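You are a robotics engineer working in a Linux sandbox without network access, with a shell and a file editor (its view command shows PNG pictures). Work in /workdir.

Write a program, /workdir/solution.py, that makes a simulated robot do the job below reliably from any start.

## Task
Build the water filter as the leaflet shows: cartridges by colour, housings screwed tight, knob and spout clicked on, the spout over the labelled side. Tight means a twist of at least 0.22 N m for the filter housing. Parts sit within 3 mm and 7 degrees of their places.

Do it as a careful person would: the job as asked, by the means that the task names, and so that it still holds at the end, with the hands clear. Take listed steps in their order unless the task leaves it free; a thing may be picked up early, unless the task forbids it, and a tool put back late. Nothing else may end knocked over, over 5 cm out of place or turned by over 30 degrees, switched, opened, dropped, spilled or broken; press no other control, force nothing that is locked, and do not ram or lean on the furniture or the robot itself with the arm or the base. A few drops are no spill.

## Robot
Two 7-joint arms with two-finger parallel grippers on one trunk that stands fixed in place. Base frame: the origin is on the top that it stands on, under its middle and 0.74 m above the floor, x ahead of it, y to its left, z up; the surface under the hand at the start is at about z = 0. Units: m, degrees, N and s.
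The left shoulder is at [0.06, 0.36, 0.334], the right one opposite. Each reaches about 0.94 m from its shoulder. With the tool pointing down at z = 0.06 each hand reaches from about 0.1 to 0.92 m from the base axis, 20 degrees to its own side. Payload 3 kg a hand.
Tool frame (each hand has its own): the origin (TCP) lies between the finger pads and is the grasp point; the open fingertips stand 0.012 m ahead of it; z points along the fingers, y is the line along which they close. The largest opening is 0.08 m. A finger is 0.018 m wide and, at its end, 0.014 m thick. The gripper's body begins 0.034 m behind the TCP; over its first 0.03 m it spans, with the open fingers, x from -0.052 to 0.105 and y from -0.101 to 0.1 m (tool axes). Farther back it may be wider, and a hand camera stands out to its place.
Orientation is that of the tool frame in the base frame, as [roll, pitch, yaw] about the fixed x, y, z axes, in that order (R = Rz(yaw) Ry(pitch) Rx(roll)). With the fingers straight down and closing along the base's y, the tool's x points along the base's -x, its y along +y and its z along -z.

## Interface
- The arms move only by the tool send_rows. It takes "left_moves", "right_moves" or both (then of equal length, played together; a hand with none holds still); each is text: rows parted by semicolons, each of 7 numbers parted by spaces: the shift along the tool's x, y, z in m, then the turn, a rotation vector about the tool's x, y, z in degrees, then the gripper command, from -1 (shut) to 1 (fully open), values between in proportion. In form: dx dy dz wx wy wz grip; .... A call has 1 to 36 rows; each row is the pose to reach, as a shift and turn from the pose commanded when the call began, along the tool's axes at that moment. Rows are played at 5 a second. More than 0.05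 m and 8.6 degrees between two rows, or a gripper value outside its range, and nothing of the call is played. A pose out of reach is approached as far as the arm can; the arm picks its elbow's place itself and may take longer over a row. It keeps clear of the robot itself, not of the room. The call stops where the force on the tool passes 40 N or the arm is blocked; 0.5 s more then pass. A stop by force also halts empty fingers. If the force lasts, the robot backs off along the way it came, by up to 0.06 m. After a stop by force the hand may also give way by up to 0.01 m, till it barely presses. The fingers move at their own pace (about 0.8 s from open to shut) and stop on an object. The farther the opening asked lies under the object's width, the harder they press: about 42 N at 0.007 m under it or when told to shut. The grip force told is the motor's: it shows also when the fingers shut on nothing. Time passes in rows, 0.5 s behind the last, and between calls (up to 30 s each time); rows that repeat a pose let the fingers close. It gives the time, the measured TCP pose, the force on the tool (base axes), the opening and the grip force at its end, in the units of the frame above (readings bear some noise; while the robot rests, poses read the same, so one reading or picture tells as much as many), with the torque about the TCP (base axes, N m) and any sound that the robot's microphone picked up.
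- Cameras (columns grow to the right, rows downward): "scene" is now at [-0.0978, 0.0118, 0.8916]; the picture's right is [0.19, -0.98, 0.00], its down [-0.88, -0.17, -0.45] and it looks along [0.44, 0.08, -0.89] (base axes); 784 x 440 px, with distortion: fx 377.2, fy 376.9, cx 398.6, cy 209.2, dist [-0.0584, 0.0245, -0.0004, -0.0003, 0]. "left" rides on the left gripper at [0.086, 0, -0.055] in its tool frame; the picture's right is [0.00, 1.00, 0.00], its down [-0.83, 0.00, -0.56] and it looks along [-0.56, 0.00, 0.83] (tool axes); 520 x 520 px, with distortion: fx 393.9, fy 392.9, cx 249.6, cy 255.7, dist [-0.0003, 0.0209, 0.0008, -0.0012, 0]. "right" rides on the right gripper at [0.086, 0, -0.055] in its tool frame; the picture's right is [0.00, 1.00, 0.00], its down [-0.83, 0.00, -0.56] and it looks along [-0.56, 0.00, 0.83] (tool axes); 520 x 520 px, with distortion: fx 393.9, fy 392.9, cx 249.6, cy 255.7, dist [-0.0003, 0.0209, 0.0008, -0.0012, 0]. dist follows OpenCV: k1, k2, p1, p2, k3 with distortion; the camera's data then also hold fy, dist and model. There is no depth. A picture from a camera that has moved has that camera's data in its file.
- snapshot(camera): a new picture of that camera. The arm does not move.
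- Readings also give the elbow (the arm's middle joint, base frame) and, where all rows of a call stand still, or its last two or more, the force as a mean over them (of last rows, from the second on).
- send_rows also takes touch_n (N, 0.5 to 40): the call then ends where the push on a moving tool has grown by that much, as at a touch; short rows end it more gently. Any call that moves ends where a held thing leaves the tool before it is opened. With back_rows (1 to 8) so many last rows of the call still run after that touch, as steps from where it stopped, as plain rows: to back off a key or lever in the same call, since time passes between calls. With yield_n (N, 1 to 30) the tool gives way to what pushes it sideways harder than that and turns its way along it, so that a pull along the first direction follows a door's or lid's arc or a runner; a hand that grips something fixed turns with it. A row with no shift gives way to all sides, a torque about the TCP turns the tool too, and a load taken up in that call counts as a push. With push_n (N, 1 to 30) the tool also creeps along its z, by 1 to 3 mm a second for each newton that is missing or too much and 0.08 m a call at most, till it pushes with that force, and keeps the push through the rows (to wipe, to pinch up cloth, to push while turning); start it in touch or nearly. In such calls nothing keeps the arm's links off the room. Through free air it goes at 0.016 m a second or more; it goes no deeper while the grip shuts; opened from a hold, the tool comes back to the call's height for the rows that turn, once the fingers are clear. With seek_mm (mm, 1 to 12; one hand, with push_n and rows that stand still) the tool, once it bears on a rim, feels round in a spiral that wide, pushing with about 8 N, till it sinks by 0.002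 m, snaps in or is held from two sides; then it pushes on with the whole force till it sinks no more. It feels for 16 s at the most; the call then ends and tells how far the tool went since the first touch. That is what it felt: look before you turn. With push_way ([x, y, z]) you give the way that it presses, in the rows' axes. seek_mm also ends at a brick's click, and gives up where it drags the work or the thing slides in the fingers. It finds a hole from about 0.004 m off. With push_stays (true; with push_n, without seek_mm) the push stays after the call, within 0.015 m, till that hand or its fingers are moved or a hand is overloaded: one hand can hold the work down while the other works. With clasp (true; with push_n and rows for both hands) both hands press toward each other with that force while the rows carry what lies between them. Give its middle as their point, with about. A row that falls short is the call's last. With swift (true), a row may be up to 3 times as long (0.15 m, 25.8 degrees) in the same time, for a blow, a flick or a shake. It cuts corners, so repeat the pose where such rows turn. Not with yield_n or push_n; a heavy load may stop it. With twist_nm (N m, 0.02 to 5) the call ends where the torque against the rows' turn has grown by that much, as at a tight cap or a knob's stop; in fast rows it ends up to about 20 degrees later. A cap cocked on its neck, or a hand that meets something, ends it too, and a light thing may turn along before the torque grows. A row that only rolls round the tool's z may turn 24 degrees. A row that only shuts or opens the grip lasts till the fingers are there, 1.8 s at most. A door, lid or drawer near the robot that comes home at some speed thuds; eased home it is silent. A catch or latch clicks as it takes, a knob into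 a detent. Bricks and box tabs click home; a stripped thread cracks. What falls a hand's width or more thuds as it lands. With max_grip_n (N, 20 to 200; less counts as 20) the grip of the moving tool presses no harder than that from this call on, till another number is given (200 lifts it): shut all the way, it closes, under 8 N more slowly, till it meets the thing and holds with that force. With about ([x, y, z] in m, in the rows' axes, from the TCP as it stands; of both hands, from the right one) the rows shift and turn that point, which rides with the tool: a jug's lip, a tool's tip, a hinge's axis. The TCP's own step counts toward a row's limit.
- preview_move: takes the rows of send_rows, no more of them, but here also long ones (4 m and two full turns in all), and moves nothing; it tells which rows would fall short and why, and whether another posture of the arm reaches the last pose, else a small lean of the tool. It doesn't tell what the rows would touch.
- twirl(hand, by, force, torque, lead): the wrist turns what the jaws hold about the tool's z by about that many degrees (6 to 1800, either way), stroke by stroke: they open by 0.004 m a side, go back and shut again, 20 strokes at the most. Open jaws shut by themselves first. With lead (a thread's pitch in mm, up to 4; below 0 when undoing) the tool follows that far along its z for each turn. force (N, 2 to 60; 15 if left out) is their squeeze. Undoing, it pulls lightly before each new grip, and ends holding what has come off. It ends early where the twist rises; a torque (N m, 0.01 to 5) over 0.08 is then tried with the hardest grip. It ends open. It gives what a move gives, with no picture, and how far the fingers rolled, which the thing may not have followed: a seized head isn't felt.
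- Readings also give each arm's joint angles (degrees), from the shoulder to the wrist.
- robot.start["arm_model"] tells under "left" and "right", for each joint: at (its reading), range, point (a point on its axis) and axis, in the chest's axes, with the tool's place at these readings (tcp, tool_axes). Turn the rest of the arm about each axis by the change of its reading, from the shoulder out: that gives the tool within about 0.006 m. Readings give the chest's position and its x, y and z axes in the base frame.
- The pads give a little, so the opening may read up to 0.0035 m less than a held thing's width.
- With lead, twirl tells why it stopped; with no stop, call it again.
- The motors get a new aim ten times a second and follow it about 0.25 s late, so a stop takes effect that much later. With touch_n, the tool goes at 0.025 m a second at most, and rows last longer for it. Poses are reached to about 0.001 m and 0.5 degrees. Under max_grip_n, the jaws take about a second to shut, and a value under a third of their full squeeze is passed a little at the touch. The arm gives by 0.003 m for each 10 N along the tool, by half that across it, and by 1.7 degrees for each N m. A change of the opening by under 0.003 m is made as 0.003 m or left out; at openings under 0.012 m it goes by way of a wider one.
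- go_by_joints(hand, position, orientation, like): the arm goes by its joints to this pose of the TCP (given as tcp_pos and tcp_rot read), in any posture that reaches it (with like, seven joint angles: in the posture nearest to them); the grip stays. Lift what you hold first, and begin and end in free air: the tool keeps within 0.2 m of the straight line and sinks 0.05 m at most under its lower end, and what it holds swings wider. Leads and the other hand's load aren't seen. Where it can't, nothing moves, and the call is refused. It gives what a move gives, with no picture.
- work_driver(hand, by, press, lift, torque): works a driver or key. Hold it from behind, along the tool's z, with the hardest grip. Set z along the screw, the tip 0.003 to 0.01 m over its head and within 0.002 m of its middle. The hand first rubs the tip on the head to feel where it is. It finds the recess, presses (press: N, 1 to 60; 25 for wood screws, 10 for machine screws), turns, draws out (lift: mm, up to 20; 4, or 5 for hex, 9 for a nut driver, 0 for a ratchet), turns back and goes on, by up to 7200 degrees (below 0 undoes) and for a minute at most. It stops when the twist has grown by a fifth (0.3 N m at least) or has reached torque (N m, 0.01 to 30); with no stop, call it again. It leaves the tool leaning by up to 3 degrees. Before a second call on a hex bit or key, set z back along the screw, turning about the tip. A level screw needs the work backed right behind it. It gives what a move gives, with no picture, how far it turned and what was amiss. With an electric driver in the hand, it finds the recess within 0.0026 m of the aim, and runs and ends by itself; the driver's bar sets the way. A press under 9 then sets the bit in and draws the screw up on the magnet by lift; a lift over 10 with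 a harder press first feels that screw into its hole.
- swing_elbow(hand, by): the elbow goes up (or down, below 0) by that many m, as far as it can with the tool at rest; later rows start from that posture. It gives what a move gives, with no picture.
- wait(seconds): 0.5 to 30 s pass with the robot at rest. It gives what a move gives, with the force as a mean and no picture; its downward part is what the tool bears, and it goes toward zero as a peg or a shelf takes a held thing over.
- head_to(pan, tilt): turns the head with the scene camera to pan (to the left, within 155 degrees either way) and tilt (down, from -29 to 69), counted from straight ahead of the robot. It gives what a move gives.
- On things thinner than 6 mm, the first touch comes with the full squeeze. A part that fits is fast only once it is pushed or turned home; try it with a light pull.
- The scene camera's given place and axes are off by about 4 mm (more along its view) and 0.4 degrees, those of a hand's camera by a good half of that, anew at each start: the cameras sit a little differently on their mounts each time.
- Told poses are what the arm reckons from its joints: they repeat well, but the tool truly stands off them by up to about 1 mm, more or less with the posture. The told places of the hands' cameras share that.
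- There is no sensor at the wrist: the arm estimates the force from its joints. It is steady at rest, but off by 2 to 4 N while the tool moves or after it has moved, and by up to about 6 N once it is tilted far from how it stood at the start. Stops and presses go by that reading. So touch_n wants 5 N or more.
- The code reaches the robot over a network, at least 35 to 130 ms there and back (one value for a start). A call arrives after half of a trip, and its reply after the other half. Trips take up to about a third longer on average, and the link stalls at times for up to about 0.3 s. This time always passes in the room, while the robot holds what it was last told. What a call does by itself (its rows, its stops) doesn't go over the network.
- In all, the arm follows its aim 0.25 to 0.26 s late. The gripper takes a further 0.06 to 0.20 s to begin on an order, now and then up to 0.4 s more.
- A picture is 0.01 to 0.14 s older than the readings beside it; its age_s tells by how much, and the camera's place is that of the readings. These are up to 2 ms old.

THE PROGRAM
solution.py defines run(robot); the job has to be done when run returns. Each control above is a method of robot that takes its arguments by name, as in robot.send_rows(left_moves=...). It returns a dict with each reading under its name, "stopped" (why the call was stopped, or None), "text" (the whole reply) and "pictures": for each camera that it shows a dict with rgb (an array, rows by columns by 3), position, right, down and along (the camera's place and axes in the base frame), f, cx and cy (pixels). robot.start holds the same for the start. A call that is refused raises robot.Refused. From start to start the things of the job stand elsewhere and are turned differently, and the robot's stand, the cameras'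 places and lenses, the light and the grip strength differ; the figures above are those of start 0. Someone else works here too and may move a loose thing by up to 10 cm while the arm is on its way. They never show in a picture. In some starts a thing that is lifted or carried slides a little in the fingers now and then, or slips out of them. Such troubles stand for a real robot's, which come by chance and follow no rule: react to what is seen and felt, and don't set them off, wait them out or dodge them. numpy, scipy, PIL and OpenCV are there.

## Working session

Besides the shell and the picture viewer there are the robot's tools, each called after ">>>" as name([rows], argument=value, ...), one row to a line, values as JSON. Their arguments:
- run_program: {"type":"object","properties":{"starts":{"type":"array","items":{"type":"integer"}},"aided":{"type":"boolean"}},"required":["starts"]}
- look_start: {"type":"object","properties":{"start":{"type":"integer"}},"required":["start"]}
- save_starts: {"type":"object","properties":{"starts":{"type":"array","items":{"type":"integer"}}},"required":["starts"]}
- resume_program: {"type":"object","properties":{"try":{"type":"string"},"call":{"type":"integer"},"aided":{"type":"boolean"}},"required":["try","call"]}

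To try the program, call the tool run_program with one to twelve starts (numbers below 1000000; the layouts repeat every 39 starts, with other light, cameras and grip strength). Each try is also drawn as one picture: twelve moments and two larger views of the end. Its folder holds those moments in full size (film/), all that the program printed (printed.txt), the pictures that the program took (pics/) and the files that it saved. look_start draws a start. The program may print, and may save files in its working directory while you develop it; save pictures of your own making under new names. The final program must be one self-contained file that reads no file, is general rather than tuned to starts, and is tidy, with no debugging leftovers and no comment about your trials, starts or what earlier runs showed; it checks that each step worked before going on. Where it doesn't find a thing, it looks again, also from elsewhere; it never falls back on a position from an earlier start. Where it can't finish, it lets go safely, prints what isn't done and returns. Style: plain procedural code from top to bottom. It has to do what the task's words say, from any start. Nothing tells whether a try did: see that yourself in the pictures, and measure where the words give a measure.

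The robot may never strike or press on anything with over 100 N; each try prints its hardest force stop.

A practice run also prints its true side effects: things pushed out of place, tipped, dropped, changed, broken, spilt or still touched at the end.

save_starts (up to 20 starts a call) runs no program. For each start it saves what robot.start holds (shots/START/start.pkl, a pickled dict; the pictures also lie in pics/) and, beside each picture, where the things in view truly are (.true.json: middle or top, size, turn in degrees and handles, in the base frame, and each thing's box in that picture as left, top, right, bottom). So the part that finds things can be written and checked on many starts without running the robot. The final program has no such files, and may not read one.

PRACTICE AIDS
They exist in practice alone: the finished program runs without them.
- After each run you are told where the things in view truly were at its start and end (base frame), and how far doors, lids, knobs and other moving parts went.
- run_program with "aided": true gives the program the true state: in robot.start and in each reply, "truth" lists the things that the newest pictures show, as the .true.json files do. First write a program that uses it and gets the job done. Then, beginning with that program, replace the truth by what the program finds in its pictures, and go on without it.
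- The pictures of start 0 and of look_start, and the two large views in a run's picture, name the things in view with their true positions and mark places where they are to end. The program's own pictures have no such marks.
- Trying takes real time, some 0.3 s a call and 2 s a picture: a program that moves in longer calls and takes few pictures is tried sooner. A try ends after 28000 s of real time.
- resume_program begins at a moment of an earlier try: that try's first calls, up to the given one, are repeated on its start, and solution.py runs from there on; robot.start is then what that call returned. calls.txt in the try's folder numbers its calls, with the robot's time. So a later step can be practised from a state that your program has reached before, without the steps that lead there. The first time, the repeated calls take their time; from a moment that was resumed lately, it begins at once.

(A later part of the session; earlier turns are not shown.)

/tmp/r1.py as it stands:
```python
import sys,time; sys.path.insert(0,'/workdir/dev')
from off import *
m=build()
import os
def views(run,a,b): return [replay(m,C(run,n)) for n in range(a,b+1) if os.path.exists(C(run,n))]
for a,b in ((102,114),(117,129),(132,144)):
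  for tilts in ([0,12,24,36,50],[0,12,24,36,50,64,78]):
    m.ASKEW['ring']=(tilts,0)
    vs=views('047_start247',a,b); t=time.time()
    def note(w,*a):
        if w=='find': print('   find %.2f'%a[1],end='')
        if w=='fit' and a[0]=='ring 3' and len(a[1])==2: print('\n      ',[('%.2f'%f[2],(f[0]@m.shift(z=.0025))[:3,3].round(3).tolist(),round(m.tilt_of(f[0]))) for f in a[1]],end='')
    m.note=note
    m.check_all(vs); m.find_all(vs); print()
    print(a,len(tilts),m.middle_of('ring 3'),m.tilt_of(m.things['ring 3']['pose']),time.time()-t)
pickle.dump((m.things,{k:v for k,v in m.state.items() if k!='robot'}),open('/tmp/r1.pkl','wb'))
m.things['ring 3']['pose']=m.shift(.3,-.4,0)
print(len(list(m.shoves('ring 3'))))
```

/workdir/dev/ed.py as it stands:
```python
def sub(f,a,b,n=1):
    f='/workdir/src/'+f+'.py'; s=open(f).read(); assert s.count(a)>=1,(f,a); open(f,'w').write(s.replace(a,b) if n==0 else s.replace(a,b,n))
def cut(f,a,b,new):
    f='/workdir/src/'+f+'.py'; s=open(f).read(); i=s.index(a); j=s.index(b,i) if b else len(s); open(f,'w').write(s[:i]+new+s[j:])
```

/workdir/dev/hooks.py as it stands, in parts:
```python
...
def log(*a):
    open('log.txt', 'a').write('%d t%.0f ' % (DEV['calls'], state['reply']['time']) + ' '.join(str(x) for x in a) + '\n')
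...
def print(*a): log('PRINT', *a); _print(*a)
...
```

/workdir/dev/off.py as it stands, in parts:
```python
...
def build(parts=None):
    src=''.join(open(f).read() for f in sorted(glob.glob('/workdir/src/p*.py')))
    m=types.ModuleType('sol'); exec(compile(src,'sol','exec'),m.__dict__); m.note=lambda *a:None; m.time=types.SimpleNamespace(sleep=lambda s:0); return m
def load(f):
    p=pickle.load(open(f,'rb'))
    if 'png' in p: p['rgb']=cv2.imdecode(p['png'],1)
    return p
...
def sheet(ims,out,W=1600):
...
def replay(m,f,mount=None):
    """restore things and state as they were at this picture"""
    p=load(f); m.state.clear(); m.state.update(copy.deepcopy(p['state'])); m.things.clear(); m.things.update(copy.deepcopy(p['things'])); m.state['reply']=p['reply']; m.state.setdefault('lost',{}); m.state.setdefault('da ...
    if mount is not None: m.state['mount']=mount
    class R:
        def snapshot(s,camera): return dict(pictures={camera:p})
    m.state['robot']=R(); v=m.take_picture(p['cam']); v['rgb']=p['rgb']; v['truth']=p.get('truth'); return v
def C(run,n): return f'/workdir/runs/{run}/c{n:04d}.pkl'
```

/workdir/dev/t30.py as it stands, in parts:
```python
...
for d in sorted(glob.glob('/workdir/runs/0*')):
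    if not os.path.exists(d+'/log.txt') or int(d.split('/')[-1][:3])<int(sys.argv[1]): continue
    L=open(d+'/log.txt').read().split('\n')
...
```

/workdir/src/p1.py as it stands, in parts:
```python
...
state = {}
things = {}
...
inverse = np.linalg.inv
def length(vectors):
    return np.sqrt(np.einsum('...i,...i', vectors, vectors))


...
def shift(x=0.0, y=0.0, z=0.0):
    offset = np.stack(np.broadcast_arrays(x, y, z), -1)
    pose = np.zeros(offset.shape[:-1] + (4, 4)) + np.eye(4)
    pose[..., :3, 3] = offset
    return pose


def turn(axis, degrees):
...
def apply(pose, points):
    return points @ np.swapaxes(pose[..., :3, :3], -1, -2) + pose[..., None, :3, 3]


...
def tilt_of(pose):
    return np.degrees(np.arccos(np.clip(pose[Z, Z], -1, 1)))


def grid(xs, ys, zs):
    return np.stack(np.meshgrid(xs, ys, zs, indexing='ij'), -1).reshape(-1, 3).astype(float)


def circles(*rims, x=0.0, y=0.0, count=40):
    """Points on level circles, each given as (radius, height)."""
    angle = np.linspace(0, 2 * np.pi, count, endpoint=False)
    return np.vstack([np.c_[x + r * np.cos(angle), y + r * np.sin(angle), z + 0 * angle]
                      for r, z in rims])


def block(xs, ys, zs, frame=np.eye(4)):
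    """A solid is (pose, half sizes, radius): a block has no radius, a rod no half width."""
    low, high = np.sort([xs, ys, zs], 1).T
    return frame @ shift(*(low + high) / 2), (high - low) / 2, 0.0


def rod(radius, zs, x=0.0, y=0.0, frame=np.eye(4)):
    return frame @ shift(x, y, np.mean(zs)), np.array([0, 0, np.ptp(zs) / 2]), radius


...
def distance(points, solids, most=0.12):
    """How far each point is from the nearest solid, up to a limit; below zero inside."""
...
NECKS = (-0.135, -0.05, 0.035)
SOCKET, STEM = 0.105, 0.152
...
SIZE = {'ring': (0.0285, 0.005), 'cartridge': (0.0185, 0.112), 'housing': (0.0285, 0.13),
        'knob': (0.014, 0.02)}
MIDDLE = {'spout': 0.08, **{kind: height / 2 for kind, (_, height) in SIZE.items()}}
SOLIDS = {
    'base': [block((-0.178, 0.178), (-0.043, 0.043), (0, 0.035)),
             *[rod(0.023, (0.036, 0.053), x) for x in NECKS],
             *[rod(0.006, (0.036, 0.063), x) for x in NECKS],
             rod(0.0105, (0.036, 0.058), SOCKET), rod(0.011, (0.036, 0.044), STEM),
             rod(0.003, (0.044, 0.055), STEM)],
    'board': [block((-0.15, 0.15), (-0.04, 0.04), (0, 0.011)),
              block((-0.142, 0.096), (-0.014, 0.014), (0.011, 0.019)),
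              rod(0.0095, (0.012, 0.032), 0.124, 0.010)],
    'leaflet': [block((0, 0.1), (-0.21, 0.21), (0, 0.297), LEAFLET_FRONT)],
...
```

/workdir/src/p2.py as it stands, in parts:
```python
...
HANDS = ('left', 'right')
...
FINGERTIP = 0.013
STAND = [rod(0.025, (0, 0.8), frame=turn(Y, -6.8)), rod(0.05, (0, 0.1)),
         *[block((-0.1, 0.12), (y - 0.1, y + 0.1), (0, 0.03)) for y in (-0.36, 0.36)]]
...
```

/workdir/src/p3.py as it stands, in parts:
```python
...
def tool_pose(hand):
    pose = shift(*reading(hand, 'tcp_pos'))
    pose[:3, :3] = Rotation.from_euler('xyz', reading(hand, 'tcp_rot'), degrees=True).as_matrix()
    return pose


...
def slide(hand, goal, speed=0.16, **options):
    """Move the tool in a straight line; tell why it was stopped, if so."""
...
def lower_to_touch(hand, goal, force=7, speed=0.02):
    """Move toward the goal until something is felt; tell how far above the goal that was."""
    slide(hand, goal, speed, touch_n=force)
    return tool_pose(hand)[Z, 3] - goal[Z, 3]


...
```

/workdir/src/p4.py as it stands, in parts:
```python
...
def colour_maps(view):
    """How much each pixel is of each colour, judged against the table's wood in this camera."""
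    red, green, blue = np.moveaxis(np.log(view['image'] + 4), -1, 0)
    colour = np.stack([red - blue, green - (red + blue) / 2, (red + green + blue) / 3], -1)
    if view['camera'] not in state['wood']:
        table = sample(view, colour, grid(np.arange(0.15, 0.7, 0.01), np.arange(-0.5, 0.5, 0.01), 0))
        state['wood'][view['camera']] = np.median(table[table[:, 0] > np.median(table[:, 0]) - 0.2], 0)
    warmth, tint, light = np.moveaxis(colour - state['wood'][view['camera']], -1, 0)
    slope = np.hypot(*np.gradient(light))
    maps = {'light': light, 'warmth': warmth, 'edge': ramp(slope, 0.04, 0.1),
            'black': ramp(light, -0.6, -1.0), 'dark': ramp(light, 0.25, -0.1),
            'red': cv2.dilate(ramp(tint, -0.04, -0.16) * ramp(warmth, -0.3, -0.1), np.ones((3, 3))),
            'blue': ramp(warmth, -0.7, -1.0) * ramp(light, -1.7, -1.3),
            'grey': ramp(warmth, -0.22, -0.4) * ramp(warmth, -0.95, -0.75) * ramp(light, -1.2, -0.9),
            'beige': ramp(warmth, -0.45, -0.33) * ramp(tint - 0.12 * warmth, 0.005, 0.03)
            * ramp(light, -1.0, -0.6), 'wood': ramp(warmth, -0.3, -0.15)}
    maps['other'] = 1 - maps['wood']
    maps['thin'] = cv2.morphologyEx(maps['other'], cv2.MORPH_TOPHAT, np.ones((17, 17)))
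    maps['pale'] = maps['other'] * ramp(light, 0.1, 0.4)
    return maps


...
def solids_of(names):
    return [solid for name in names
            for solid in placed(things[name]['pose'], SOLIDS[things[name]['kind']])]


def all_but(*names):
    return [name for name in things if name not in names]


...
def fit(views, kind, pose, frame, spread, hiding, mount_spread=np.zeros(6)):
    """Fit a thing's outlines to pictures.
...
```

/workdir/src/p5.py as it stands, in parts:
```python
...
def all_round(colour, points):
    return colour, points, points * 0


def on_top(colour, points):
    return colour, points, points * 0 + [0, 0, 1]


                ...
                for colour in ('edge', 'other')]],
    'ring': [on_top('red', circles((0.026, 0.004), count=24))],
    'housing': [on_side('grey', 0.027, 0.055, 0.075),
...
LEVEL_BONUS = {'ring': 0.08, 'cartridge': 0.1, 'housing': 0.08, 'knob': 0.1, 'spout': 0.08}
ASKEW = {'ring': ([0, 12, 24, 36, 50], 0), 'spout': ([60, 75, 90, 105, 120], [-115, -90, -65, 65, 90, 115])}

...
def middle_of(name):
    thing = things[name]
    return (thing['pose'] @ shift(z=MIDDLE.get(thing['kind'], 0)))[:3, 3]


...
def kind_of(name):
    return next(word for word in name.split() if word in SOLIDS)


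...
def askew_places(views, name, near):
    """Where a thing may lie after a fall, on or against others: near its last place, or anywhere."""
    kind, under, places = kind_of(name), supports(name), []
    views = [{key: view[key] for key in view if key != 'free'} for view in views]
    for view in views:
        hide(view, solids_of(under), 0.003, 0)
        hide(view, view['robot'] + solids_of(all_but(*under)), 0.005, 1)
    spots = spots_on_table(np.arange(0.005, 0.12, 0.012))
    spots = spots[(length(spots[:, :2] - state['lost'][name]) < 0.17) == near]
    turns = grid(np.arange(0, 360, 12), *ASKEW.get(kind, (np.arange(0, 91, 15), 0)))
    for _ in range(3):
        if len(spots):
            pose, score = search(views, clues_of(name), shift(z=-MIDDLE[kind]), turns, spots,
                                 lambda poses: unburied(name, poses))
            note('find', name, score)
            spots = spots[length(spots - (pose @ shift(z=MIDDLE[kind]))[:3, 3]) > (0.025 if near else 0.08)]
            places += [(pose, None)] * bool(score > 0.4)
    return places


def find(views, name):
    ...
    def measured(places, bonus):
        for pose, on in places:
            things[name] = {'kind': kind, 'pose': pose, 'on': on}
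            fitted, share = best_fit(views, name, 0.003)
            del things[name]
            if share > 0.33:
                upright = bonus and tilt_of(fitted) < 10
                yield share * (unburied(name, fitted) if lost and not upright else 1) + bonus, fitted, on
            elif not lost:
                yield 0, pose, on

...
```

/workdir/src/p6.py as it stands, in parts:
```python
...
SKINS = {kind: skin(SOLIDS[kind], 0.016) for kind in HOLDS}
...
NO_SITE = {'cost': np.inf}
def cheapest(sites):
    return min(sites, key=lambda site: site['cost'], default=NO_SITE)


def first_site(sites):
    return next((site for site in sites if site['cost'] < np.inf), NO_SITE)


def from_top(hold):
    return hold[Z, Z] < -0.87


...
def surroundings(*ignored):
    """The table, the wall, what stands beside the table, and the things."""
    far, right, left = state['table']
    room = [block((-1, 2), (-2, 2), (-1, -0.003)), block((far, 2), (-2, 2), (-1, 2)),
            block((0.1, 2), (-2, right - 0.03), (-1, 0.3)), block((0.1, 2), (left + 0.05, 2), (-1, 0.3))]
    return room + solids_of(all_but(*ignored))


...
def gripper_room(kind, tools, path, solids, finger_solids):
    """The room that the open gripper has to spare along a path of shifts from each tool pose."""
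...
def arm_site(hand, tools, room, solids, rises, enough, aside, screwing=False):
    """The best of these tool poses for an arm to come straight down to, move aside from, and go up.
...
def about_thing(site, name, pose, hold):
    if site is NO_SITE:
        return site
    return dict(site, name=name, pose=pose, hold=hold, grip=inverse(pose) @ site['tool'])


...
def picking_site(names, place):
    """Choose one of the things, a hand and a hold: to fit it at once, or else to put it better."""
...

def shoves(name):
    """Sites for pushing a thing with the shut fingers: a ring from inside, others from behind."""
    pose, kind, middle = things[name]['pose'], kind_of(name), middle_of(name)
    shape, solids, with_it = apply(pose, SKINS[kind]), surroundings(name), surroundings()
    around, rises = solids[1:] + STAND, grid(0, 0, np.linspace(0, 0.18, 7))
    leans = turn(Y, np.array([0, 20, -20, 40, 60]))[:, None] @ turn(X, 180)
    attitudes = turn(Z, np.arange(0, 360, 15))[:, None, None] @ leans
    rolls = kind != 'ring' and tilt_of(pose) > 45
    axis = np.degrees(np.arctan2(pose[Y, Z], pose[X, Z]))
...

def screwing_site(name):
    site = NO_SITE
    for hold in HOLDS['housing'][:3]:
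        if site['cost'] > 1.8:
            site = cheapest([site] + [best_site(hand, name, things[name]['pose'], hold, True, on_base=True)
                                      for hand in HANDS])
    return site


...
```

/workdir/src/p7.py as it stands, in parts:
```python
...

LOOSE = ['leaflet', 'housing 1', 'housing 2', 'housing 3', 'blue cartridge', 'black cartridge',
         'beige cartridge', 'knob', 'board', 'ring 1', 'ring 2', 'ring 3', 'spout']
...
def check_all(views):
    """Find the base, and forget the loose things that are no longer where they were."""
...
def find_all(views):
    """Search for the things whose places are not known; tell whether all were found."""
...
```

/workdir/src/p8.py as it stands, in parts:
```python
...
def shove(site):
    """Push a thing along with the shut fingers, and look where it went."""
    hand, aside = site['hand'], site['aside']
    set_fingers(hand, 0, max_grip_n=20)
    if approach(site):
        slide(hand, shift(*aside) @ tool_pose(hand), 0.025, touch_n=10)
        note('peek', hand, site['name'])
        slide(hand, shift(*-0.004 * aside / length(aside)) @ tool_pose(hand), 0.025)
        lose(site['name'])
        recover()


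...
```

```bash
cd /workdir && cat > /tmp/e4.py <<'E'
import sys; sys.path.insert(0,'/workdir/dev')
from ed import *
sub('p1',"block((-0.178, 0.178), (-0.043, 0.043), (0, 0.035))","block((-0.178, 0.178), (-0.043, 0.043), (-0.02, 0.035))")
sub('p1',"block((-0.15, 0.15), (-0.04, 0.04), (0, 0.011))","block((-0.15, 0.15), (-0.04, 0.04), (-0.02, 0.011))")
sub('p5',"ASKEW = {'ring': ([0, 12, 24, 36, 50], 0), 'spout'","ASKEW = {'spout'")
sub('p5',"upright = bonus and tilt_of(fitted) < 10\n","upright = bonus and kind != 'ring' and tilt_of(fitted) < 10\n")
E
python3 /tmp/e4.py; sed -i 's/for tilts in (.*):/for tilts in (range(0,91,15),range(0,91,12)):/; s/m.ASKEW\[.ring.\]=(tilts,0)/m.ASKEW["ring"]=(list(tilts),0)/' /tmp/r1.py; OMP_NUM_THREADS=1 python3 /tmp/r1.py
```

```text
   find 0.78
       [('0.51', [0.173, 0.087, 0.002], 0), ('0.52', [0.173, 0.088, 0.002], 0)]   find 0.12   find 0.94   find 0.95   find 0.96
       [('0.34', [0.179, 0.093, 0.035], 2), ('0.34', [0.181, 0.092, 0.038], 2)]
       [('0.30', [0.176, 0.077, 0.035], 1), ('0.31', [0.176, 0.076, 0.035], 1)]
       [('0.48', [0.165, 0.091, 0.026], 86), ('0.58', [0.163, 0.09, 0.026], 94)]
102 7 [0.1625 0.0902 0.0257] 93.51617343253247 6.864907264709473
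   find 0.78
       [('0.51', [0.173, 0.087, 0.002], 0), ('0.52', [0.173, 0.088, 0.002], 0)]   find 0.12   find 0.95   find 0.95   find 0.96
       [('0.36', [0.185, 0.105, 0.035], 1), ('0.34', [0.184, 0.104, 0.035], 2)]
       [('0.30', [0.177, 0.074, 0.035], 1), ('0.24', [0.176, 0.073, 0.035], 3)]
       [('0.46', [0.165, 0.091, 0.026], 87), ('0.54', [0.163, 0.09, 0.026], 93)]   find 0.66   find 0.12   find 0.12
       [('0.53', [0.228, 0.173, 0.045], 18), ('0.59', [0.229, 0.174, 0.043], 15)]
102 8 [0.2284 0.173  0.0448] 17.688494936233475 14.879978656768799
   find 0.83
       [('0.57', [0.174, 0.094, 0.002], 0), ('0.61', [0.174, 0.093, 0.001], 1)]   find 0.12   find 0.95   find 0.96   find 0.96
       [('0.23', [0.185, 0.094, 0.035], 0), ('0.36', [0.181, 0.091, 0.038], 2)]
       [('0.48', [0.162, 0.097, 0.026], 85), ('0.60', [0.16, 0.095, 0.021], 88)]
       [('0.27', [0.178, 0.08, 0.035], 2), ('0.27', [0.177, 0.08, 0.037], 1)]   find 0.12   find 0.12   find 0.12
117 7 [0.1596 0.095  0.0211] 88.13883285290689 16.062838315963745
   find 0.83
       [('0.57', [0.174, 0.094, 0.002], 0), ('0.61', [0.174, 0.093, 0.001], 1)]   find 0.12   find 0.95   find 0.95   find 0.86
       [('0.32', [0.188, 0.098, 0.035], 1), ('0.32', [0.188, 0.097, 0.035], 2)]
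       [('0.27', [0.177, 0.078, 0.035], 1), ('0.26', [0.177, 0.079, 0.037], 3)]
       [('0.40', [0.175, 0.099, 0.029], 34), ('0.40', [0.174, 0.099, 0.031], 36)]   find 0.12   find 0.12   find 0.12
117 8 [0.1745 0.0991 0.0291] 34.128054153901495 16.993764877319336
   find 0.79
       [('0.55', [0.174, 0.092, 0.002], 0), ('0.54', [0.173, 0.092, 0.002], 1)]   find 0.12   find 0.94   find 0.97   find 0.94
       [('0.34', [0.18, 0.093, 0.035], 0), ('0.35', [0.181, 0.092, 0.038], 2)]
       [('0.49', [0.16, 0.093, 0.026], 86), ('0.58', [0.163, 0.092, 0.023], 94)]
       [('0.28', [0.177, 0.076, 0.035], 2), ('0.34', [0.178, 0.075, 0.034], 4)]   find 0.12   find 0.12   find 0.12
132 7 [0.163  0.0915 0.0231] 94.20946493292405 15.548526525497437
   find 0.79
       [('0.55', [0.174, 0.092, 0.002], 0), ('0.54', [0.173, 0.092, 0.002], 1)]   find 0.12   find 0.94   find 0.93   find 0.86
       [('0.35', [0.18, 0.094, 0.035], 0), ('0.37', [0.181, 0.092, 0.038], 2)]
       [('0.31', [0.176, 0.073, 0.035], 1), ('0.29', [0.176, 0.073, 0.034], 2)]
       [('0.42', [0.175, 0.099, 0.03], 33), ('0.48', [0.175, 0.101, 0.028], 34)]   find 0.12   find 0.12   find 0.12
132 8 [0.1752 0.0992 0.0297] 33.05921145829745 25.813514947891235
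0
```

```bash
cd /workdir && cat > /tmp/e5.py <<'E'
import sys; sys.path.insert(0,'/workdir/dev')
from ed import *
sub('p5',"""    for _ in range(3):
        if len(spots):""","""    for _ in range(5 if near and kind == 'ring' else 3):
        if len(spots):""")
sub('p5',"""            spots = spots[length(spots - (pose @ shift(z=MIDDLE[kind]))[:3, 3]) > (0.025 if near else 0.08)]""","""            spots = spots[length(spots - (pose @ shift(z=MIDDLE[kind]))[:3, 3]) > (0.02 if near else 0.08)]""")
cut('p6',"def shoves(name):","def screwing_site",'''def shoves(name, wiping):
    """Sites for the shut fingers to push a thing (a ring from inside), or to wipe it along by its top."""
    pose, kind, middle = things[name]['pose'], kind_of(name), middle_of(name)
    if kind == 'ring' and wiping != (abs(pose[Z, Z]) < 0.94):
        return
    shape, solids = apply(pose, SKINS[kind]), surroundings(name)
    crest = shape[shape[:, Z] > shape[:, Z].max() - 0.002]
    at_start = solids if wiping or kind == 'ring' else surroundings()
    around, rises = solids[1:] + STAND, grid(0, 0, np.linspace(0, 0.18, 7))
    leans = turn(Y, np.array([0, 20, -20, 40, 60]))[:, None] @ turn(X, 180)
    attitudes = turn(Z, np.arange(0, 360, 15))[:, None, None] @ leans
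    rolls = kind != 'ring' and tilt_of(pose) > 45
    axis = np.degrees(np.arctan2(pose[Y, Z], pose[X, Z]))
    least = min(distance(shape + [0, 0, 0.003], around).min(), 0) - 0.003
    for yaw in range(0, 360, 90 if rolls else 30):
        frame = shift(*middle) @ turn(Z, axis + yaw)
        way, lengthwise = frame[:3, X], rolls and yaw % 180 == 0
        behind = 0 if kind == 'ring' else ((middle - shape) @ way).max() + 0.019
        beside = np.array([0, -1, 1]) * (0.03 if rolls and not lengthwise else 0.007)
        starts = frame @ shift(-behind, beside, FINGERTIP + (0.4 * SIZE[kind][0] if lengthwise else 0))
        if wiping:
            top = 0.3 * crest.mean(0) + 0.7 * crest[(crest @ way).argmax()]
            starts = shift(*top[:2], [top[Z] + FINGERTIP + 0.003])
        tools = (starts[:, None, None, None] @ attitudes).reshape(-1, 4, 4)
        room = gripper_room('nothing', tools, rises, at_start, at_start)
        for far in np.arange(0.03, 0.19, 0.03):
            aside = (far + 0.007) * way
            tools, room = tools[room > 0], room[room > 0]
            gaps = distance(shape + far * way + [0, 0, 0.003], around)
            if not len(tools) or gaps.min() < least:
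                break
            stretch = [aside - 0.015 * way, aside]
            room = np.minimum(room, gripper_room('nothing', tools, stretch, solids, solids))
            ending = np.minimum(room, gripper_room('nothing', tools, rises + aside, solids, solids))
            site = cheapest(arm_site(hand, tools, ending, solids, rises, rises[:, Z] > 0.07, aside)
                            for hand in HANDS)
            if site is not NO_SITE:
                site.update(shoved=shift(*far * way) @ pose, room=gaps.mean(), wiping=wiping)
                yield about_thing(site, name, pose, None)


def shoving_site(names, place):
    """A site for moving one of the things to where a hand can take it, or at least to more room."""
    low, roomiest = [name for name in names if kind_of(name) in SIZE and middle_of(name)[Z] < 0.05], []
    for wiping in (False, True):
        sites = sorted((site for name in low for site in shoves(name, wiping)),
                       key=lambda site: 0.03 * site['cost'] + 0.1 * length(site['aside']) - site['room'])
        for site in sites[:12]:
            things[site['name']]['pose'] = site['shoved']
            taken = picking_site([site['name']], place) is not NO_SITE
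            things[site['name']]['pose'] = site['pose']
            if taken:
                return site
        roomiest += sites[:1]
    return first_site(roomiest)


''')
sub('p8','''    """Push a thing along with the shut fingers, and look where it went."""''','''    """Push or wipe a thing along with the shut fingers, and look where it went."""''')
sub('p8',"""        slide(hand, shift(*aside) @ tool_pose(hand), 0.025, touch_n=10)
""","""        if site['wiping']:
            lower_to_touch(hand, shift(z=-0.008) @ tool_pose(hand), 5, 0.01)
            note('peek', hand, site['name'])
        slide(hand, shift(*aside[:2], -0.002 * site['wiping']) @ tool_pose(hand), 0.025, touch_n=10)
""")
E
python3 /tmp/e5.py; cat > /tmp/r2.py <<'E'
import sys,time; sys.path.insert(0,'/workdir/dev')
from off import *
m=build()
import os
def views(run,a,b): return [replay(m,C(run,n)) for n in range(a,b+1) if os.path.exists(C(run,n))]
def show(s): print({k:(s[k].round(3) if hasattr(s[k],'round') else s[k]) for k in s if k in('cost','hand','aside','wiping','room')}, s['tool'][:3,2:].T.round(3).tolist() if 'tool' in s else '')
for a,b in ((102,114),(117,129),(132,144),(147,159),(162,174),(177,189)):
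    vs=views('047_start247',a,b); t=time.time()
    m.check_all(vs); m.find_all(vs)
    print(a,m.middle_of('ring 3'),m.tilt_of(m.things['ring 3']['pose']),time.time()-t); t=time.time()
    m.state['daring']=True; place=m.shift(m.NECKS[2],0,.037)
    show(m.picking_site(['ring 3'],place)); show(m.shoving_site(['ring 3'],place)); print(time.time()-t)
m.things['ring 3']['pose']=m.shift(.3,-.4,0)
print(len(list(m.shoves('ring 3',False))))
t,s=pickle.load(open('/tmp/b2.pkl','rb')); m.things.clear(); m.things.update(t); m.state.update(s); m.state['daring']=True
t=time.time(); show(m.shoving_site(['black cartridge'],m.shift(m.NECKS[1],0,.037))); print(time.time()-t)
E
OMP_NUM_THREADS=1 python3 /tmp/r2.py
```

```text
102 [0.163  0.0914 0.0268] 93.89171781347771 11.283401489257812
{'cost': inf} 
{'cost': np.float64(0.494), 'hand': 'right', 'aside': array([-0.094,  0.025,  0.   ]), 'room': np.float64(0.08), 'wiping': True} [[-0.33, -0.089, -0.94], [0.163, 0.091, 0.07]]
18.16921377182007
117 [0.1813 0.1107 0.0318] 29.4740295977653 23.502142190933228
{'cost': inf} 
{'cost': inf} 
0.16577410697937012
132 [0.1736 0.1012 0.0287] 38.22285632404667 19.60453724861145
{'cost': inf} 
{'cost': inf} 
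0.16436100006103516
147 [0.1819 0.1005 0.0318] 12.41354031131881 20.820418119430542
{'cost': inf} 
{'cost': inf} 
0.34808826446533203
162 [0.1633 0.0926 0.0267] 93.65702326274476 6.6870081424713135
{'cost': inf} 
{'cost': np.float64(0.665), 'hand': 'right', 'aside': array([-0.069,  0.069,  0.   ]), 'room': np.float64(0.077), 'wiping': True} [[-0.33, 0.089, -0.94], [0.164, 0.093, 0.07]]
10.928459167480469
177 [0.1823 0.1008 0.0321] 9.520975491450512 17.376188278198242
{'cost': inf} 
{'cost': inf} 
0.6226761341094971
23
{'cost': np.float64(0.548), 'hand': 'left', 'aside': array([-0.088,  0.13 ,  0.   ]), 'room': np.float64(0.114), 'wiping': True} [[0.0, -0.643, -0.766], [0.614, 0.369, 0.052]]
1.6495800018310547
```

```bash
cd /workdir && cat > /tmp/e6.py <<'E'
import sys; sys.path.insert(0,'/workdir/dev')
from ed import *
sub('p1',"*[rod(0.023, (0.036, 0.053), x) for x in NECKS],","*[rod(0.023, (0, 0.053), x) for x in NECKS],")
sub('p1',"rod(0.0105, (0.036, 0.058), SOCKET), rod(0.011, (0.036, 0.044), STEM),","rod(0.0105, (0, 0.058), SOCKET), rod(0.011, (0, 0.044), STEM),")
sub('p1',"(-0.014, 0.014), (0.011, 0.019)),","(-0.014, 0.014), (0, 0.019)),")
sub('p1',"rod(0.0095, (0.012, 0.032), 0.124, 0.010)","rod(0.0095, (0, 0.032), 0.124, 0.010)")
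E
python3 /tmp/e6.py; cat > /tmp/r3.py <<'E'
import sys,time; sys.path.insert(0,'/workdir/dev')
from off import *
m=build()
import os
def views(run,a,b): return [replay(m,C(run,n)) for n in range(a,b+1) if os.path.exists(C(run,n))]
def note(w,*a):
    if w=='find': print(' %.2f'%a[1],end='')
    if w=='fit' and a[0]=='ring 3' and len(a[1])==2: print('\n      ',[('%.2f'%f[2],(f[0]@m.shift(z=.0025))[:3,3].round(3).tolist(),round(m.tilt_of(f[0]))) for f in a[1]],end='')
m.note=note
a=int(sys.argv[1])
vs=views('047_start247',a,a+12); t=time.time()
m.check_all(vs); m.find_all(vs)
print('\n=>',a,m.middle_of('ring 3'),m.tilt_of(m.things['ring 3']['pose']),time.time()-t)
E
nproc; for a in 102 117 132 147 162 177; do OMP_NUM_THREADS=1 python3 /tmp/r3.py $a > /tmp/r3_$a.txt & done; wait; cat /tmp/r3_1*.txt
```

```text
2
 0.78
       [('0.51', [0.173, 0.087, 0.002], 0), ('0.52', [0.173, 0.088, 0.002], 0)] 0.12 0.90 0.88 0.90 0.95 0.88
       [('0.41', [0.178, 0.102, 0.031], 28), ('0.43', [0.177, 0.101, 0.03], 29)]
       [('0.47', [0.176, 0.098, 0.03], 30), ('0.45', [0.175, 0.097, 0.029], 31)]
       [('0.43', [0.176, 0.097, 0.031], 28), ('0.40', [0.176, 0.097, 0.031], 30)]
       [('0.28', [0.176, 0.072, 0.035], 1), ('0.23', [0.177, 0.067, 0.036], 3)]
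       [('0.44', [0.176, 0.098, 0.031], 32), ('0.43', [0.176, 0.1, 0.031], 34)] 0.12 0.61 0.12
       [('0.77', [0.229, 0.174, 0.039], 1), ('0.79', [0.228, 0.174, 0.038], 1)]
=> 102 [0.2288 0.174  0.0389] 0.9555607193458513 80.35717821121216
 0.83
       [('0.57', [0.174, 0.094, 0.002], 0), ('0.61', [0.174, 0.093, 0.001], 1)] 0.12 0.94 0.90 0.88 0.84 0.83
       [('0.47', [0.181, 0.11, 0.032], 30), ('0.50', [0.18, 0.108, 0.03], 32)]
       [('0.27', [0.176, 0.077, 0.034], 5), ('0.37', [0.176, 0.076, 0.033], 7)]
       [('0.40', [0.178, 0.111, 0.031], 38), ('0.52', [0.179, 0.112, 0.03], 37)]
       [('0.47', [0.173, 0.101, 0.028], 38), ('0.42', [0.173, 0.101, 0.029], 38)]
       [('0.49', [0.173, 0.101, 0.028], 38), ('0.42', [0.172, 0.099, 0.029], 39)] 0.12 0.12 0.12
=> 117 [0.1727 0.1013 0.028 ] 37.63242492764773 80.72719645500183
 0.79
       [('0.55', [0.174, 0.092, 0.002], 0), ('0.54', [0.173, 0.092, 0.002], 1)] 0.12 0.90 0.87 0.88 0.80 0.82
       [('0.27', [0.176, 0.072, 0.035], 1), ('0.33', [0.177, 0.078, 0.033], 2)]
       [('0.39', [0.175, 0.1, 0.03], 34), ('0.45', [0.175, 0.101, 0.029], 33)]
       [('0.41', [0.175, 0.101, 0.029], 34), ('0.43', [0.175, 0.101, 0.029], 35)]
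       [('0.45', [0.178, 0.089, 0.041], 32), ('0.47', [0.176, 0.089, 0.04], 33)]
       [('0.43', [0.175, 0.101, 0.028], 36), ('0.49', [0.175, 0.102, 0.028], 36)] 0.12 0.12 0.12
=> 132 [0.1778 0.0886 0.0406] 31.500367381804864 78.63950538635254
 0.86
       [('0.57', [0.173, 0.092, 0.002], 0), ('0.62', [0.173, 0.092, 0.001], 1)] 0.12 0.91 0.90 0.87 0.87 0.85
       [('0.42', [0.177, 0.101, 0.031], 29), ('0.40', [0.177, 0.1, 0.032], 29)]
       [('0.23', [0.176, 0.075, 0.035], 2), ('0.24', [0.177, 0.077, 0.033], 5)]
       [('0.29', [0.181, 0.098, 0.03], 32), ('0.58', [0.18, 0.098, 0.029], 36)]
       [('0.42', [0.175, 0.096, 0.031], 29), ('0.39', [0.175, 0.097, 0.031], 29)]
       [('0.57', [0.181, 0.102, 0.028], 38), ('0.68', [0.18, 0.102, 0.027], 41)] 0.12 0.12 0.12
=> 147 [0.1796 0.1017 0.0271] 40.84385870958563 79.161301612854
 0.83
       [('0.00', [0.168, 0.082, 0.002], 0), ('0.00', [0.168, 0.082, 0.002], 0)] 0.12 0.89 0.89 0.96 0.74 0.75
       [('0.36', [0.179, 0.111, 0.031], 35), ('0.39', [0.183, 0.106, 0.031], 39)]
       [('0.32', [0.178, 0.083, 0.035], 3), ('0.45', [0.178, 0.079, 0.033], 5)]
       [('0.45', [0.166, 0.092, 0.027], 86), ('0.59', [0.164, 0.093, 0.026], 93)]
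       [('0.00', [0.17, 0.093, 0.023], 37), ('0.37', [0.175, 0.091, 0.022], 41)]
       [('0.00', [0.17, 0.092, 0.022], 35), ('0.00', [0.17, 0.092, 0.022], 35)]
=> 162 [0.1637 0.093  0.0261] 92.67650613652387 34.9982054233551
 0.78
       [('0.49', [0.172, 0.082, 0.002], 0), ('0.50', [0.172, 0.083, 0.002], 1)] 0.12 0.93 0.92 0.92 0.87 0.95
       [('0.40', [0.179, 0.107, 0.031], 33), ('0.46', [0.179, 0.107, 0.03], 34)]
       [('0.43', [0.18, 0.109, 0.032], 32), ('0.46', [0.178, 0.105, 0.031], 32)]
       [('0.43', [0.176, 0.099, 0.031], 32), ('0.40', [0.176, 0.1, 0.031], 34)]
       [('0.38', [0.175, 0.102, 0.032], 38), ('0.41', [0.174, 0.102, 0.031], 38)]
       [('0.28', [0.176, 0.072, 0.035], 3), ('0.24', [0.176, 0.073, 0.036], 3)] 0.12 0.12 0.12
=> 177 [0.1762 0.0988 0.0314] 32.13585387349831 79.63448190689087
```

```bash
cd /workdir && cat > /tmp/e7.py <<'E'
import sys; sys.path.insert(0,'/workdir/dev')
from ed import *
sub('p5',"""    'ring': [on_top('red', circles((0.026, 0.004), count=24))],""","""    'ring': [all_round('ringed', grid(0, 0, 0.004)), all_round('red', circles((0.026, 0.004), count=24))],""")
sub('p4',"""    maps['pale'] =""","""    maps['ringed'] = cv2.dilate(cv2.morphologyEx(maps['red'], cv2.MORPH_CLOSE, np.ones((61, 61))), None)
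    maps['pale'] =""")
sub('p5',"""    for _ in range(5 if near and kind == 'ring' else 3):""","""    for _ in range(3):""")
sub('p5',"(0.02 if near else 0.08)","(0.025 if near else 0.08)")
E
python3 /tmp/e7.py; (for a in 102 117 132; do OMP_NUM_THREADS=1 python3 /tmp/r3.py $a; done > /tmp/r3_a.txt) & (for a in 147 162 177; do OMP_NUM_THREADS=1 python3 /tmp/r3.py $a; done > /tmp/r3_b.txt) ; wait; cat /tmp/r3_[ab].txt
```

```text
 0.43
       [('0.28', [0.161, 0.113, 0.002], 0), ('0.36', [0.159, 0.114, -0.003], 5)] 0.26 1.01 1.01 1.01
       [('0.72', [0.155, 0.096, 0.026], 76), ('0.55', [0.156, 0.094, 0.023], 78)]
       [('0.72', [0.155, 0.096, 0.026], 76), ('0.58', [0.157, 0.095, 0.025], 78)]
       [('0.67', [0.156, 0.096, 0.028], 75), ('0.56', [0.158, 0.097, 0.025], 78)]
=> 102 [0.1551 0.0957 0.0257] 76.07830210386216 8.636433601379395
 0.46
       [('0.28', [0.154, 0.109, 0.002], 0), ('0.32', [0.154, 0.11, 0.001], 1)] 0.25 1.01 1.01 1.01
       [('0.79', [0.156, 0.097, 0.029], 76), ('0.81', [0.156, 0.097, 0.027], 76)]
       [('0.77', [0.156, 0.097, 0.028], 75), ('0.82', [0.156, 0.096, 0.027], 76)]
       [('0.77', [0.156, 0.096, 0.027], 77), ('0.82', [0.156, 0.096, 0.027], 76)]
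=> 117 [0.156  0.0966 0.0286] 76.01249120934332 7.995162487030029
 0.38 1.01 1.01 1.01
       [('0.67', [0.155, 0.096, 0.025], 102), ('0.73', [0.155, 0.096, 0.025], 104)]
       [('0.73', [0.156, 0.096, 0.028], 76), ('0.74', [0.155, 0.096, 0.027], 76)]
       [('0.73', [0.155, 0.096, 0.027], 77), ('0.74', [0.155, 0.096, 0.027], 76)]
=> 132 [0.1552 0.0957 0.0268] 76.53759920245868 7.604494571685791
 0.45
       [('0.25', [0.154, 0.108, 0.002], 0), ('0.29', [0.153, 0.109, 0.002], 3)] 0.31 1.01 1.01 1.01
       [('0.72', [0.156, 0.097, 0.029], 76), ('0.78', [0.156, 0.097, 0.027], 76)]
       [('0.71', [0.156, 0.096, 0.029], 77), ('0.78', [0.156, 0.097, 0.027], 76)]
       [('0.70', [0.156, 0.097, 0.03], 76), ('0.78', [0.156, 0.097, 0.027], 76)]
=> 147 [0.1556 0.0966 0.0273] 76.18052538457793 11.256057500839233
 0.46
       [('0.41', [0.161, 0.1, 0.002], 0), ('0.35', [0.158, 0.101, -0.001], 5)] 0.27 1.01 1.01 1.01
       [('0.72', [0.155, 0.096, 0.026], 77), ('0.74', [0.155, 0.096, 0.026], 76)]
       [('0.65', [0.155, 0.096, 0.026], 78), ('0.75', [0.155, 0.096, 0.026], 76)]
       [('0.64', [0.156, 0.097, 0.027], 76), ('0.72', [0.155, 0.096, 0.027], 76)]
=> 162 [0.1553 0.0963 0.0263] 76.13741698134766 8.064867734909058
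 0.47
       [('0.29', [0.149, 0.11, 0.002], 0), ('0.28', [0.149, 0.111, 0.002], 2)] 0.26 1.01 1.01 1.01
       [('0.67', [0.156, 0.097, 0.026], 77), ('0.74', [0.156, 0.097, 0.027], 77)]
       [('0.75', [0.156, 0.096, 0.028], 77), ('0.75', [0.156, 0.096, 0.027], 76)]
       [('0.66', [0.156, 0.097, 0.026], 77), ('0.73', [0.156, 0.097, 0.026], 77)]
=> 177 [0.1559 0.0964 0.0279] 76.65827607807945 8.269421100616455
```

```bash
cd /workdir && grep -H " hold spout" runs/04[0-9]_start*/log.txt runs/03[5-9]_start*/log.txt | grep "err" | cut -c6-150 | awk '{print $1,$5,$6,$7,$8,$9,$10,$11,$12,$13}' | sed 's/\/log.txt//' | tail -90 | column -c 220; cat > /tmp/s0.py <<'E'
import sys; sys.path.insert(0,'/workdir/dev')
from off import *
m=build(); ims=[]
for run,n in (('047_start249',615),('047_start249',618),('047_start249',627)):
    v=replay(m,C(run,n)); ims.append(cv2.resize(v['rgb'][:,:,::-1],None,fx=1,fy=1))
sheet(ims,'/tmp/s0.png')
E
OMP_NUM_THREADS=1 python3 /tmp/s0.py
```

```text
bash: column: command not found
```

View /tmp/s0.png

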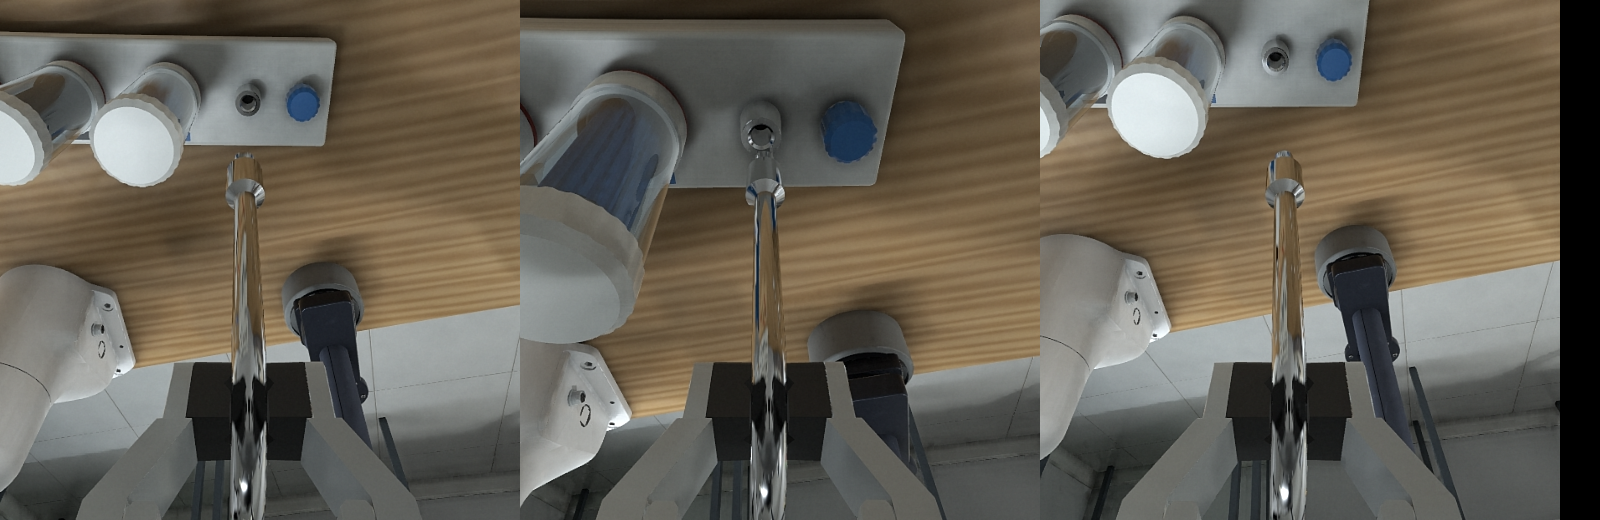

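```bash
cd /workdir && cat > /tmp/s1.py <<'E'
import sys,re,os,time; sys.path.insert(0,'/workdir/dev')
from off import *
m=build()
cases=[]
for f in sorted(glob.glob('/workdir/runs/04[0-9]_start*/log.txt')+glob.glob('/workdir/runs/03[0-9]_start*/log.txt')):
    for l in open(f):
        if ' hold spout' in l and 'err' in l:
            n=int(l.split()[0]); p=os.path.dirname(f)+'/c%04d.pkl'%n
            if os.path.exists(p): cases.append(p)
pickle.dump(cases,open('/tmp/spout_cases.pkl','wb'))
print(len(cases))
def err(v,pose,tool):
    t=[t for t in v['truth'] if 'spout' in t['name']][0]
    e=(pose@m.shift(.033,0,.0825))[:3,3]-t['centre']; return (1000*e@tool[:3,:3]).round(1)
for p in cases[-64:]:
    v=replay(m,p); load=m.state['load']
    if not load or not m.from_top(load['hold']) or v['camera']!=load['hand']: continue
    tool=m.tool_pose(load['hand']); pose=tool@load['hold']; pivot=tool@m.shift(z=.005); hiding=m.solids_of(m.all_but('spout'))
    fits=[m.fit([v],'collar',pivot@m.turn(1,a)@m.inverse(pivot)@pose,pivot,[0,.0005,0,.5,.7,0],hiding) for a in (0,*np.arange(-19,20,2))]
    b=max(fits,key=lambda f:f[2]+.08*(f is fits[0]))
    # slide along the ray to the collar
    ray=(b[0]@m.shift(z=.04))[:3,3]-v['pose'][:3,3]; ray/=np.linalg.norm(ray)
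    sh=[m.fit([v],'collar',m.shift(*ray*d)@b[0],pivot,[0,.0005,0,.3,.3,0],hiding)[2] for d in np.arange(-.008,.021,.004)]
    print(p[14:-4],'%.2f'%b[2],err(v,b[0],tool),np.round(sh,2))
E
OMP_NUM_THREADS=1 python3 /tmp/s1.py
```

```text
146
040_start4/c0088 0.65 [-0.4  0.3  4.2] [0.4  0.53 0.64 0.61 0.51 0.53 0.49 0.44]
040_start4/c0091 0.67 [-0.8  0.6  4.2] [0.41 0.54 0.67 0.59 0.54 0.53 0.5  0.36]
041_start210/c0544 0.59 [0.7 1.8 1.4] [0.4  0.44 0.62 0.72 0.69 0.55 0.57 0.58]
041_start210/c0547 0.62 [0.8 1.5 0.9] [0.43 0.49 0.63 0.74 0.78 0.65 0.63 0.61]
041_start211/c0554 0.64 [1.9 0.5 1.6] [0.4  0.42 0.63 0.77 0.72 0.66 0.63 0.62]
041_start211/c0557 0.56 [2.3 0.3 2. ] [0.38 0.38 0.56 0.61 0.57 0.54 0.49 0.51]
041_start212/c0614 0.62 [ 2.1 -0.6 -0.2] [0.37 0.44 0.61 0.76 0.67 0.52 0.47 0.39]
041_start212/c0617 0.67 [1.6 0.  0.9] [0.38 0.45 0.68 0.77 0.69 0.65 0.58 0.48]
041_start213/c0499 0.67 [ 2.7 -0.1  1. ] [0.38 0.48 0.71 0.72 0.58 0.53 0.38 0.36]
041_start213/c0502 0.63 [2.6 0.8 0.1] [0.4  0.47 0.63 0.72 0.65 0.54 0.53 0.49]
041_start214/c0563 0.74 [3.  1.2 2.3] [0.38 0.49 0.74 0.81 0.66 0.61 0.57 0.55]
041_start214/c0566 0.49 [3.1 1.3 1. ] [0.29 0.34 0.48 0.54 0.51 0.52 0.49 0.38]
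041_start215/c0461 0.64 [1.3 0.6 2.8] [0.43 0.43 0.64 0.76 0.72 0.6  0.59 0.56]
041_start215/c0464 0.50 [1.4 0.4 2.5] [0.42 0.42 0.51 0.62 0.61 0.54 0.51 0.53]
041_start216/c0478 0.76 [2.9 0.7 1.4] [0.38 0.57 0.77 0.79 0.62 0.56 0.48 0.45]
041_start216/c0481 0.61 [3.1 0.5 1.2] [0.42 0.51 0.61 0.66 0.63 0.55 0.53 0.52]
041_start217/c0527 0.76 [2.  0.7 1.8] [0.45 0.6  0.77 0.68 0.55 0.46 0.39 0.35]
041_start217/c0530 0.64 [1.4 0.4 2. ] [0.39 0.55 0.63 0.61 0.47 0.49 0.45 0.41]
041_start218/c0469 0.64 [ 2.2  0.9 -0. ] [0.39 0.46 0.65 0.69 0.59 0.49 0.38 0.32]
041_start218/c0472 0.58 [2.6 0.7 0.5] [0.35 0.44 0.58 0.58 0.53 0.47 0.47 0.44]
041_start219/c0519 0.77 [3.5 1.2 0.1] [0.47 0.6  0.76 0.78 0.67 0.57 0.53 0.5 ]
041_start219/c0522 0.55 [3.2 1.2 0.4] [0.31 0.44 0.55 0.63 0.57 0.51 0.51 0.47]
045_start230/c0450 0.63 [-0.4  0.6  3.2] [0.44 0.47 0.63 0.65 0.65 0.54 0.53 0.55]
045_start230/c0453 0.54 [-0.5  0.6  3.3] [0.31 0.35 0.55 0.61 0.54 0.45 0.37 0.49]
045_start232/c0501 0.57 [2.6 1.1 0.6] [0.34 0.39 0.58 0.73 0.66 0.59 0.62 0.59]
045_start232/c0504 0.60 [3.2 0.6 1.4] [0.4  0.45 0.6  0.72 0.63 0.57 0.58 0.55]
045_start233/c0450 0.72 [1.3 0.  2.7] [0.4  0.51 0.72 0.77 0.64 0.6  0.61 0.59]
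045_start233/c0453 0.59 [ 1.1 -0.4  2.1] [0.31 0.37 0.6  0.67 0.6  0.54 0.56 0.51]
045_start235/c0503 0.65 [ 1.9 -0.7  1. ] [0.35 0.52 0.67 0.74 0.58 0.52 0.53 0.5 ]
045_start235/c0506 0.74 [ 1.8 -1.2  1.1] [0.41 0.55 0.74 0.8  0.62 0.52 0.53 0.48]
045_start236/c0636 0.60 [1.5 0.2 0.1] [0.4  0.47 0.62 0.81 0.74 0.65 0.59 0.55]
045_start236/c0639 0.59 [0.9 0.4 0.6] [0.39 0.41 0.59 0.72 0.61 0.49 0.43 0.46]
045_start237/c0464 0.78 [2.8 0.5 1.4] [0.38 0.56 0.76 0.8  0.62 0.55 0.5  0.52]
045_start237/c0467 0.61 [2.9 0.6 1.8] [0.32 0.41 0.6  0.68 0.59 0.49 0.47 0.43]
045_start238/c0523 0.70 [ 2.1 -1.   0.8] [0.42 0.53 0.69 0.75 0.58 0.52 0.48 0.46]
045_start238/c0526 0.68 [ 2.1 -0.6  1.5] [0.35 0.42 0.68 0.65 0.57 0.55 0.51 0.43]
045_start239/c0663 0.71 [3.5 0.6 0.5] [0.47 0.53 0.72 0.78 0.66 0.54 0.5  0.46]
045_start239/c0666 0.57 [3.  0.2 0.8] [0.33 0.39 0.57 0.56 0.5  0.41 0.47 0.51]
047_start240/c0688 0.66 [ 1.5 -0.5  1.6] [0.33 0.47 0.64 0.68 0.58 0.55 0.52 0.47]
047_start240/c0691 0.51 [ 1.3 -0.1  1.3] [0.37 0.39 0.51 0.6  0.56 0.5  0.49 0.47]
047_start241/c0629 0.65 [3.7 0.6 1.2] [0.36 0.49 0.64 0.71 0.66 0.57 0.5  0.49]
047_start241/c0632 0.62 [3.4 0.3 1.1] [0.4  0.45 0.62 0.75 0.67 0.57 0.43 0.5 ]
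047_start242/c0454 0.65 [3.  0.2 1. ] [0.42 0.53 0.64 0.74 0.67 0.59 0.55 0.48]
047_start242/c0457 0.65 [3. 1. 1.] [0.41 0.52 0.65 0.68 0.58 0.49 0.48 0.42]
047_start243/c0566 0.73 [1.7 0.4 1.5] [0.42 0.5  0.72 0.79 0.67 0.58 0.49 0.45]
047_start243/c0569 0.65 [2.3 0.8 1.1] [0.41 0.47 0.65 0.72 0.67 0.68 0.6  0.52]
047_start244/c0476 0.78 [0.7 0.  1.7] [0.42 0.53 0.76 0.83 0.72 0.57 0.55 0.53]
047_start244/c0479 0.62 [ 0.8 -0.6  1.2] [0.37 0.44 0.61 0.68 0.56 0.52 0.46 0.49]
047_start245/c0509 0.64 [2.  0.5 0.8] [0.34 0.44 0.62 0.7  0.6  0.48 0.42 0.35]
047_start245/c0512 0.58 [2.6 0.2 0.9] [0.37 0.38 0.55 0.64 0.57 0.52 0.46 0.47]
047_start246/c0475 0.68 [ 2.  -0.6  1.8] [0.4  0.49 0.69 0.73 0.61 0.57 0.62 0.57]
047_start246/c0478 0.57 [ 1.5 -0.7  2.4] [0.33 0.41 0.57 0.58 0.48 0.38 0.42 0.38]
047_start248/c0603 0.70 [1.3 0.3 2.2] [0.4  0.52 0.7  0.73 0.59 0.49 0.48 0.48]
047_start248/c0606 0.69 [ 1.7 -0.2  2.1] [0.42 0.52 0.69 0.7  0.64 0.58 0.54 0.45]
047_start249/c0615 0.38 [  6.2  -0.4 -11.4] [0.32 0.37 0.42 0.48 0.43 0.58 0.72 0.73]
047_start249/c0618 0.30 [  6.5  -0.7 -11. ] [0.28 0.3  0.3  0.34 0.37 0.44 0.61 0.55]
047_start249/c0627 0.44 [  6.8  -0.4 -10.9] [0.36 0.4  0.45 0.46 0.48 0.58 0.74 0.76]
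047_start249/c0630 0.30 [  6.5  -1.4 -10.8] [0.29 0.31 0.3  0.32 0.35 0.47 0.57 0.53]
047_start249/c0639 0.31 [  6.9  -0.7 -10.8] [0.28 0.3  0.31 0.34 0.36 0.49 0.66 0.65]
047_start250/c0505 0.77 [ 2.4 -0.1  1.3] [0.43 0.56 0.76 0.84 0.68 0.59 0.54 0.51]
047_start250/c0508 0.59 [2.7 0.  0.9] [0.23 0.46 0.61 0.66 0.54 0.51 0.45 0.45]
047_start251/c0511 0.66 [2.7 0.2 0.7] [0.43 0.5  0.69 0.76 0.65 0.61 0.51 0.49]
047_start251/c0514 0.65 [2.4 0.6 0.7] [0.44 0.51 0.66 0.7  0.64 0.52 0.44 0.44]
```

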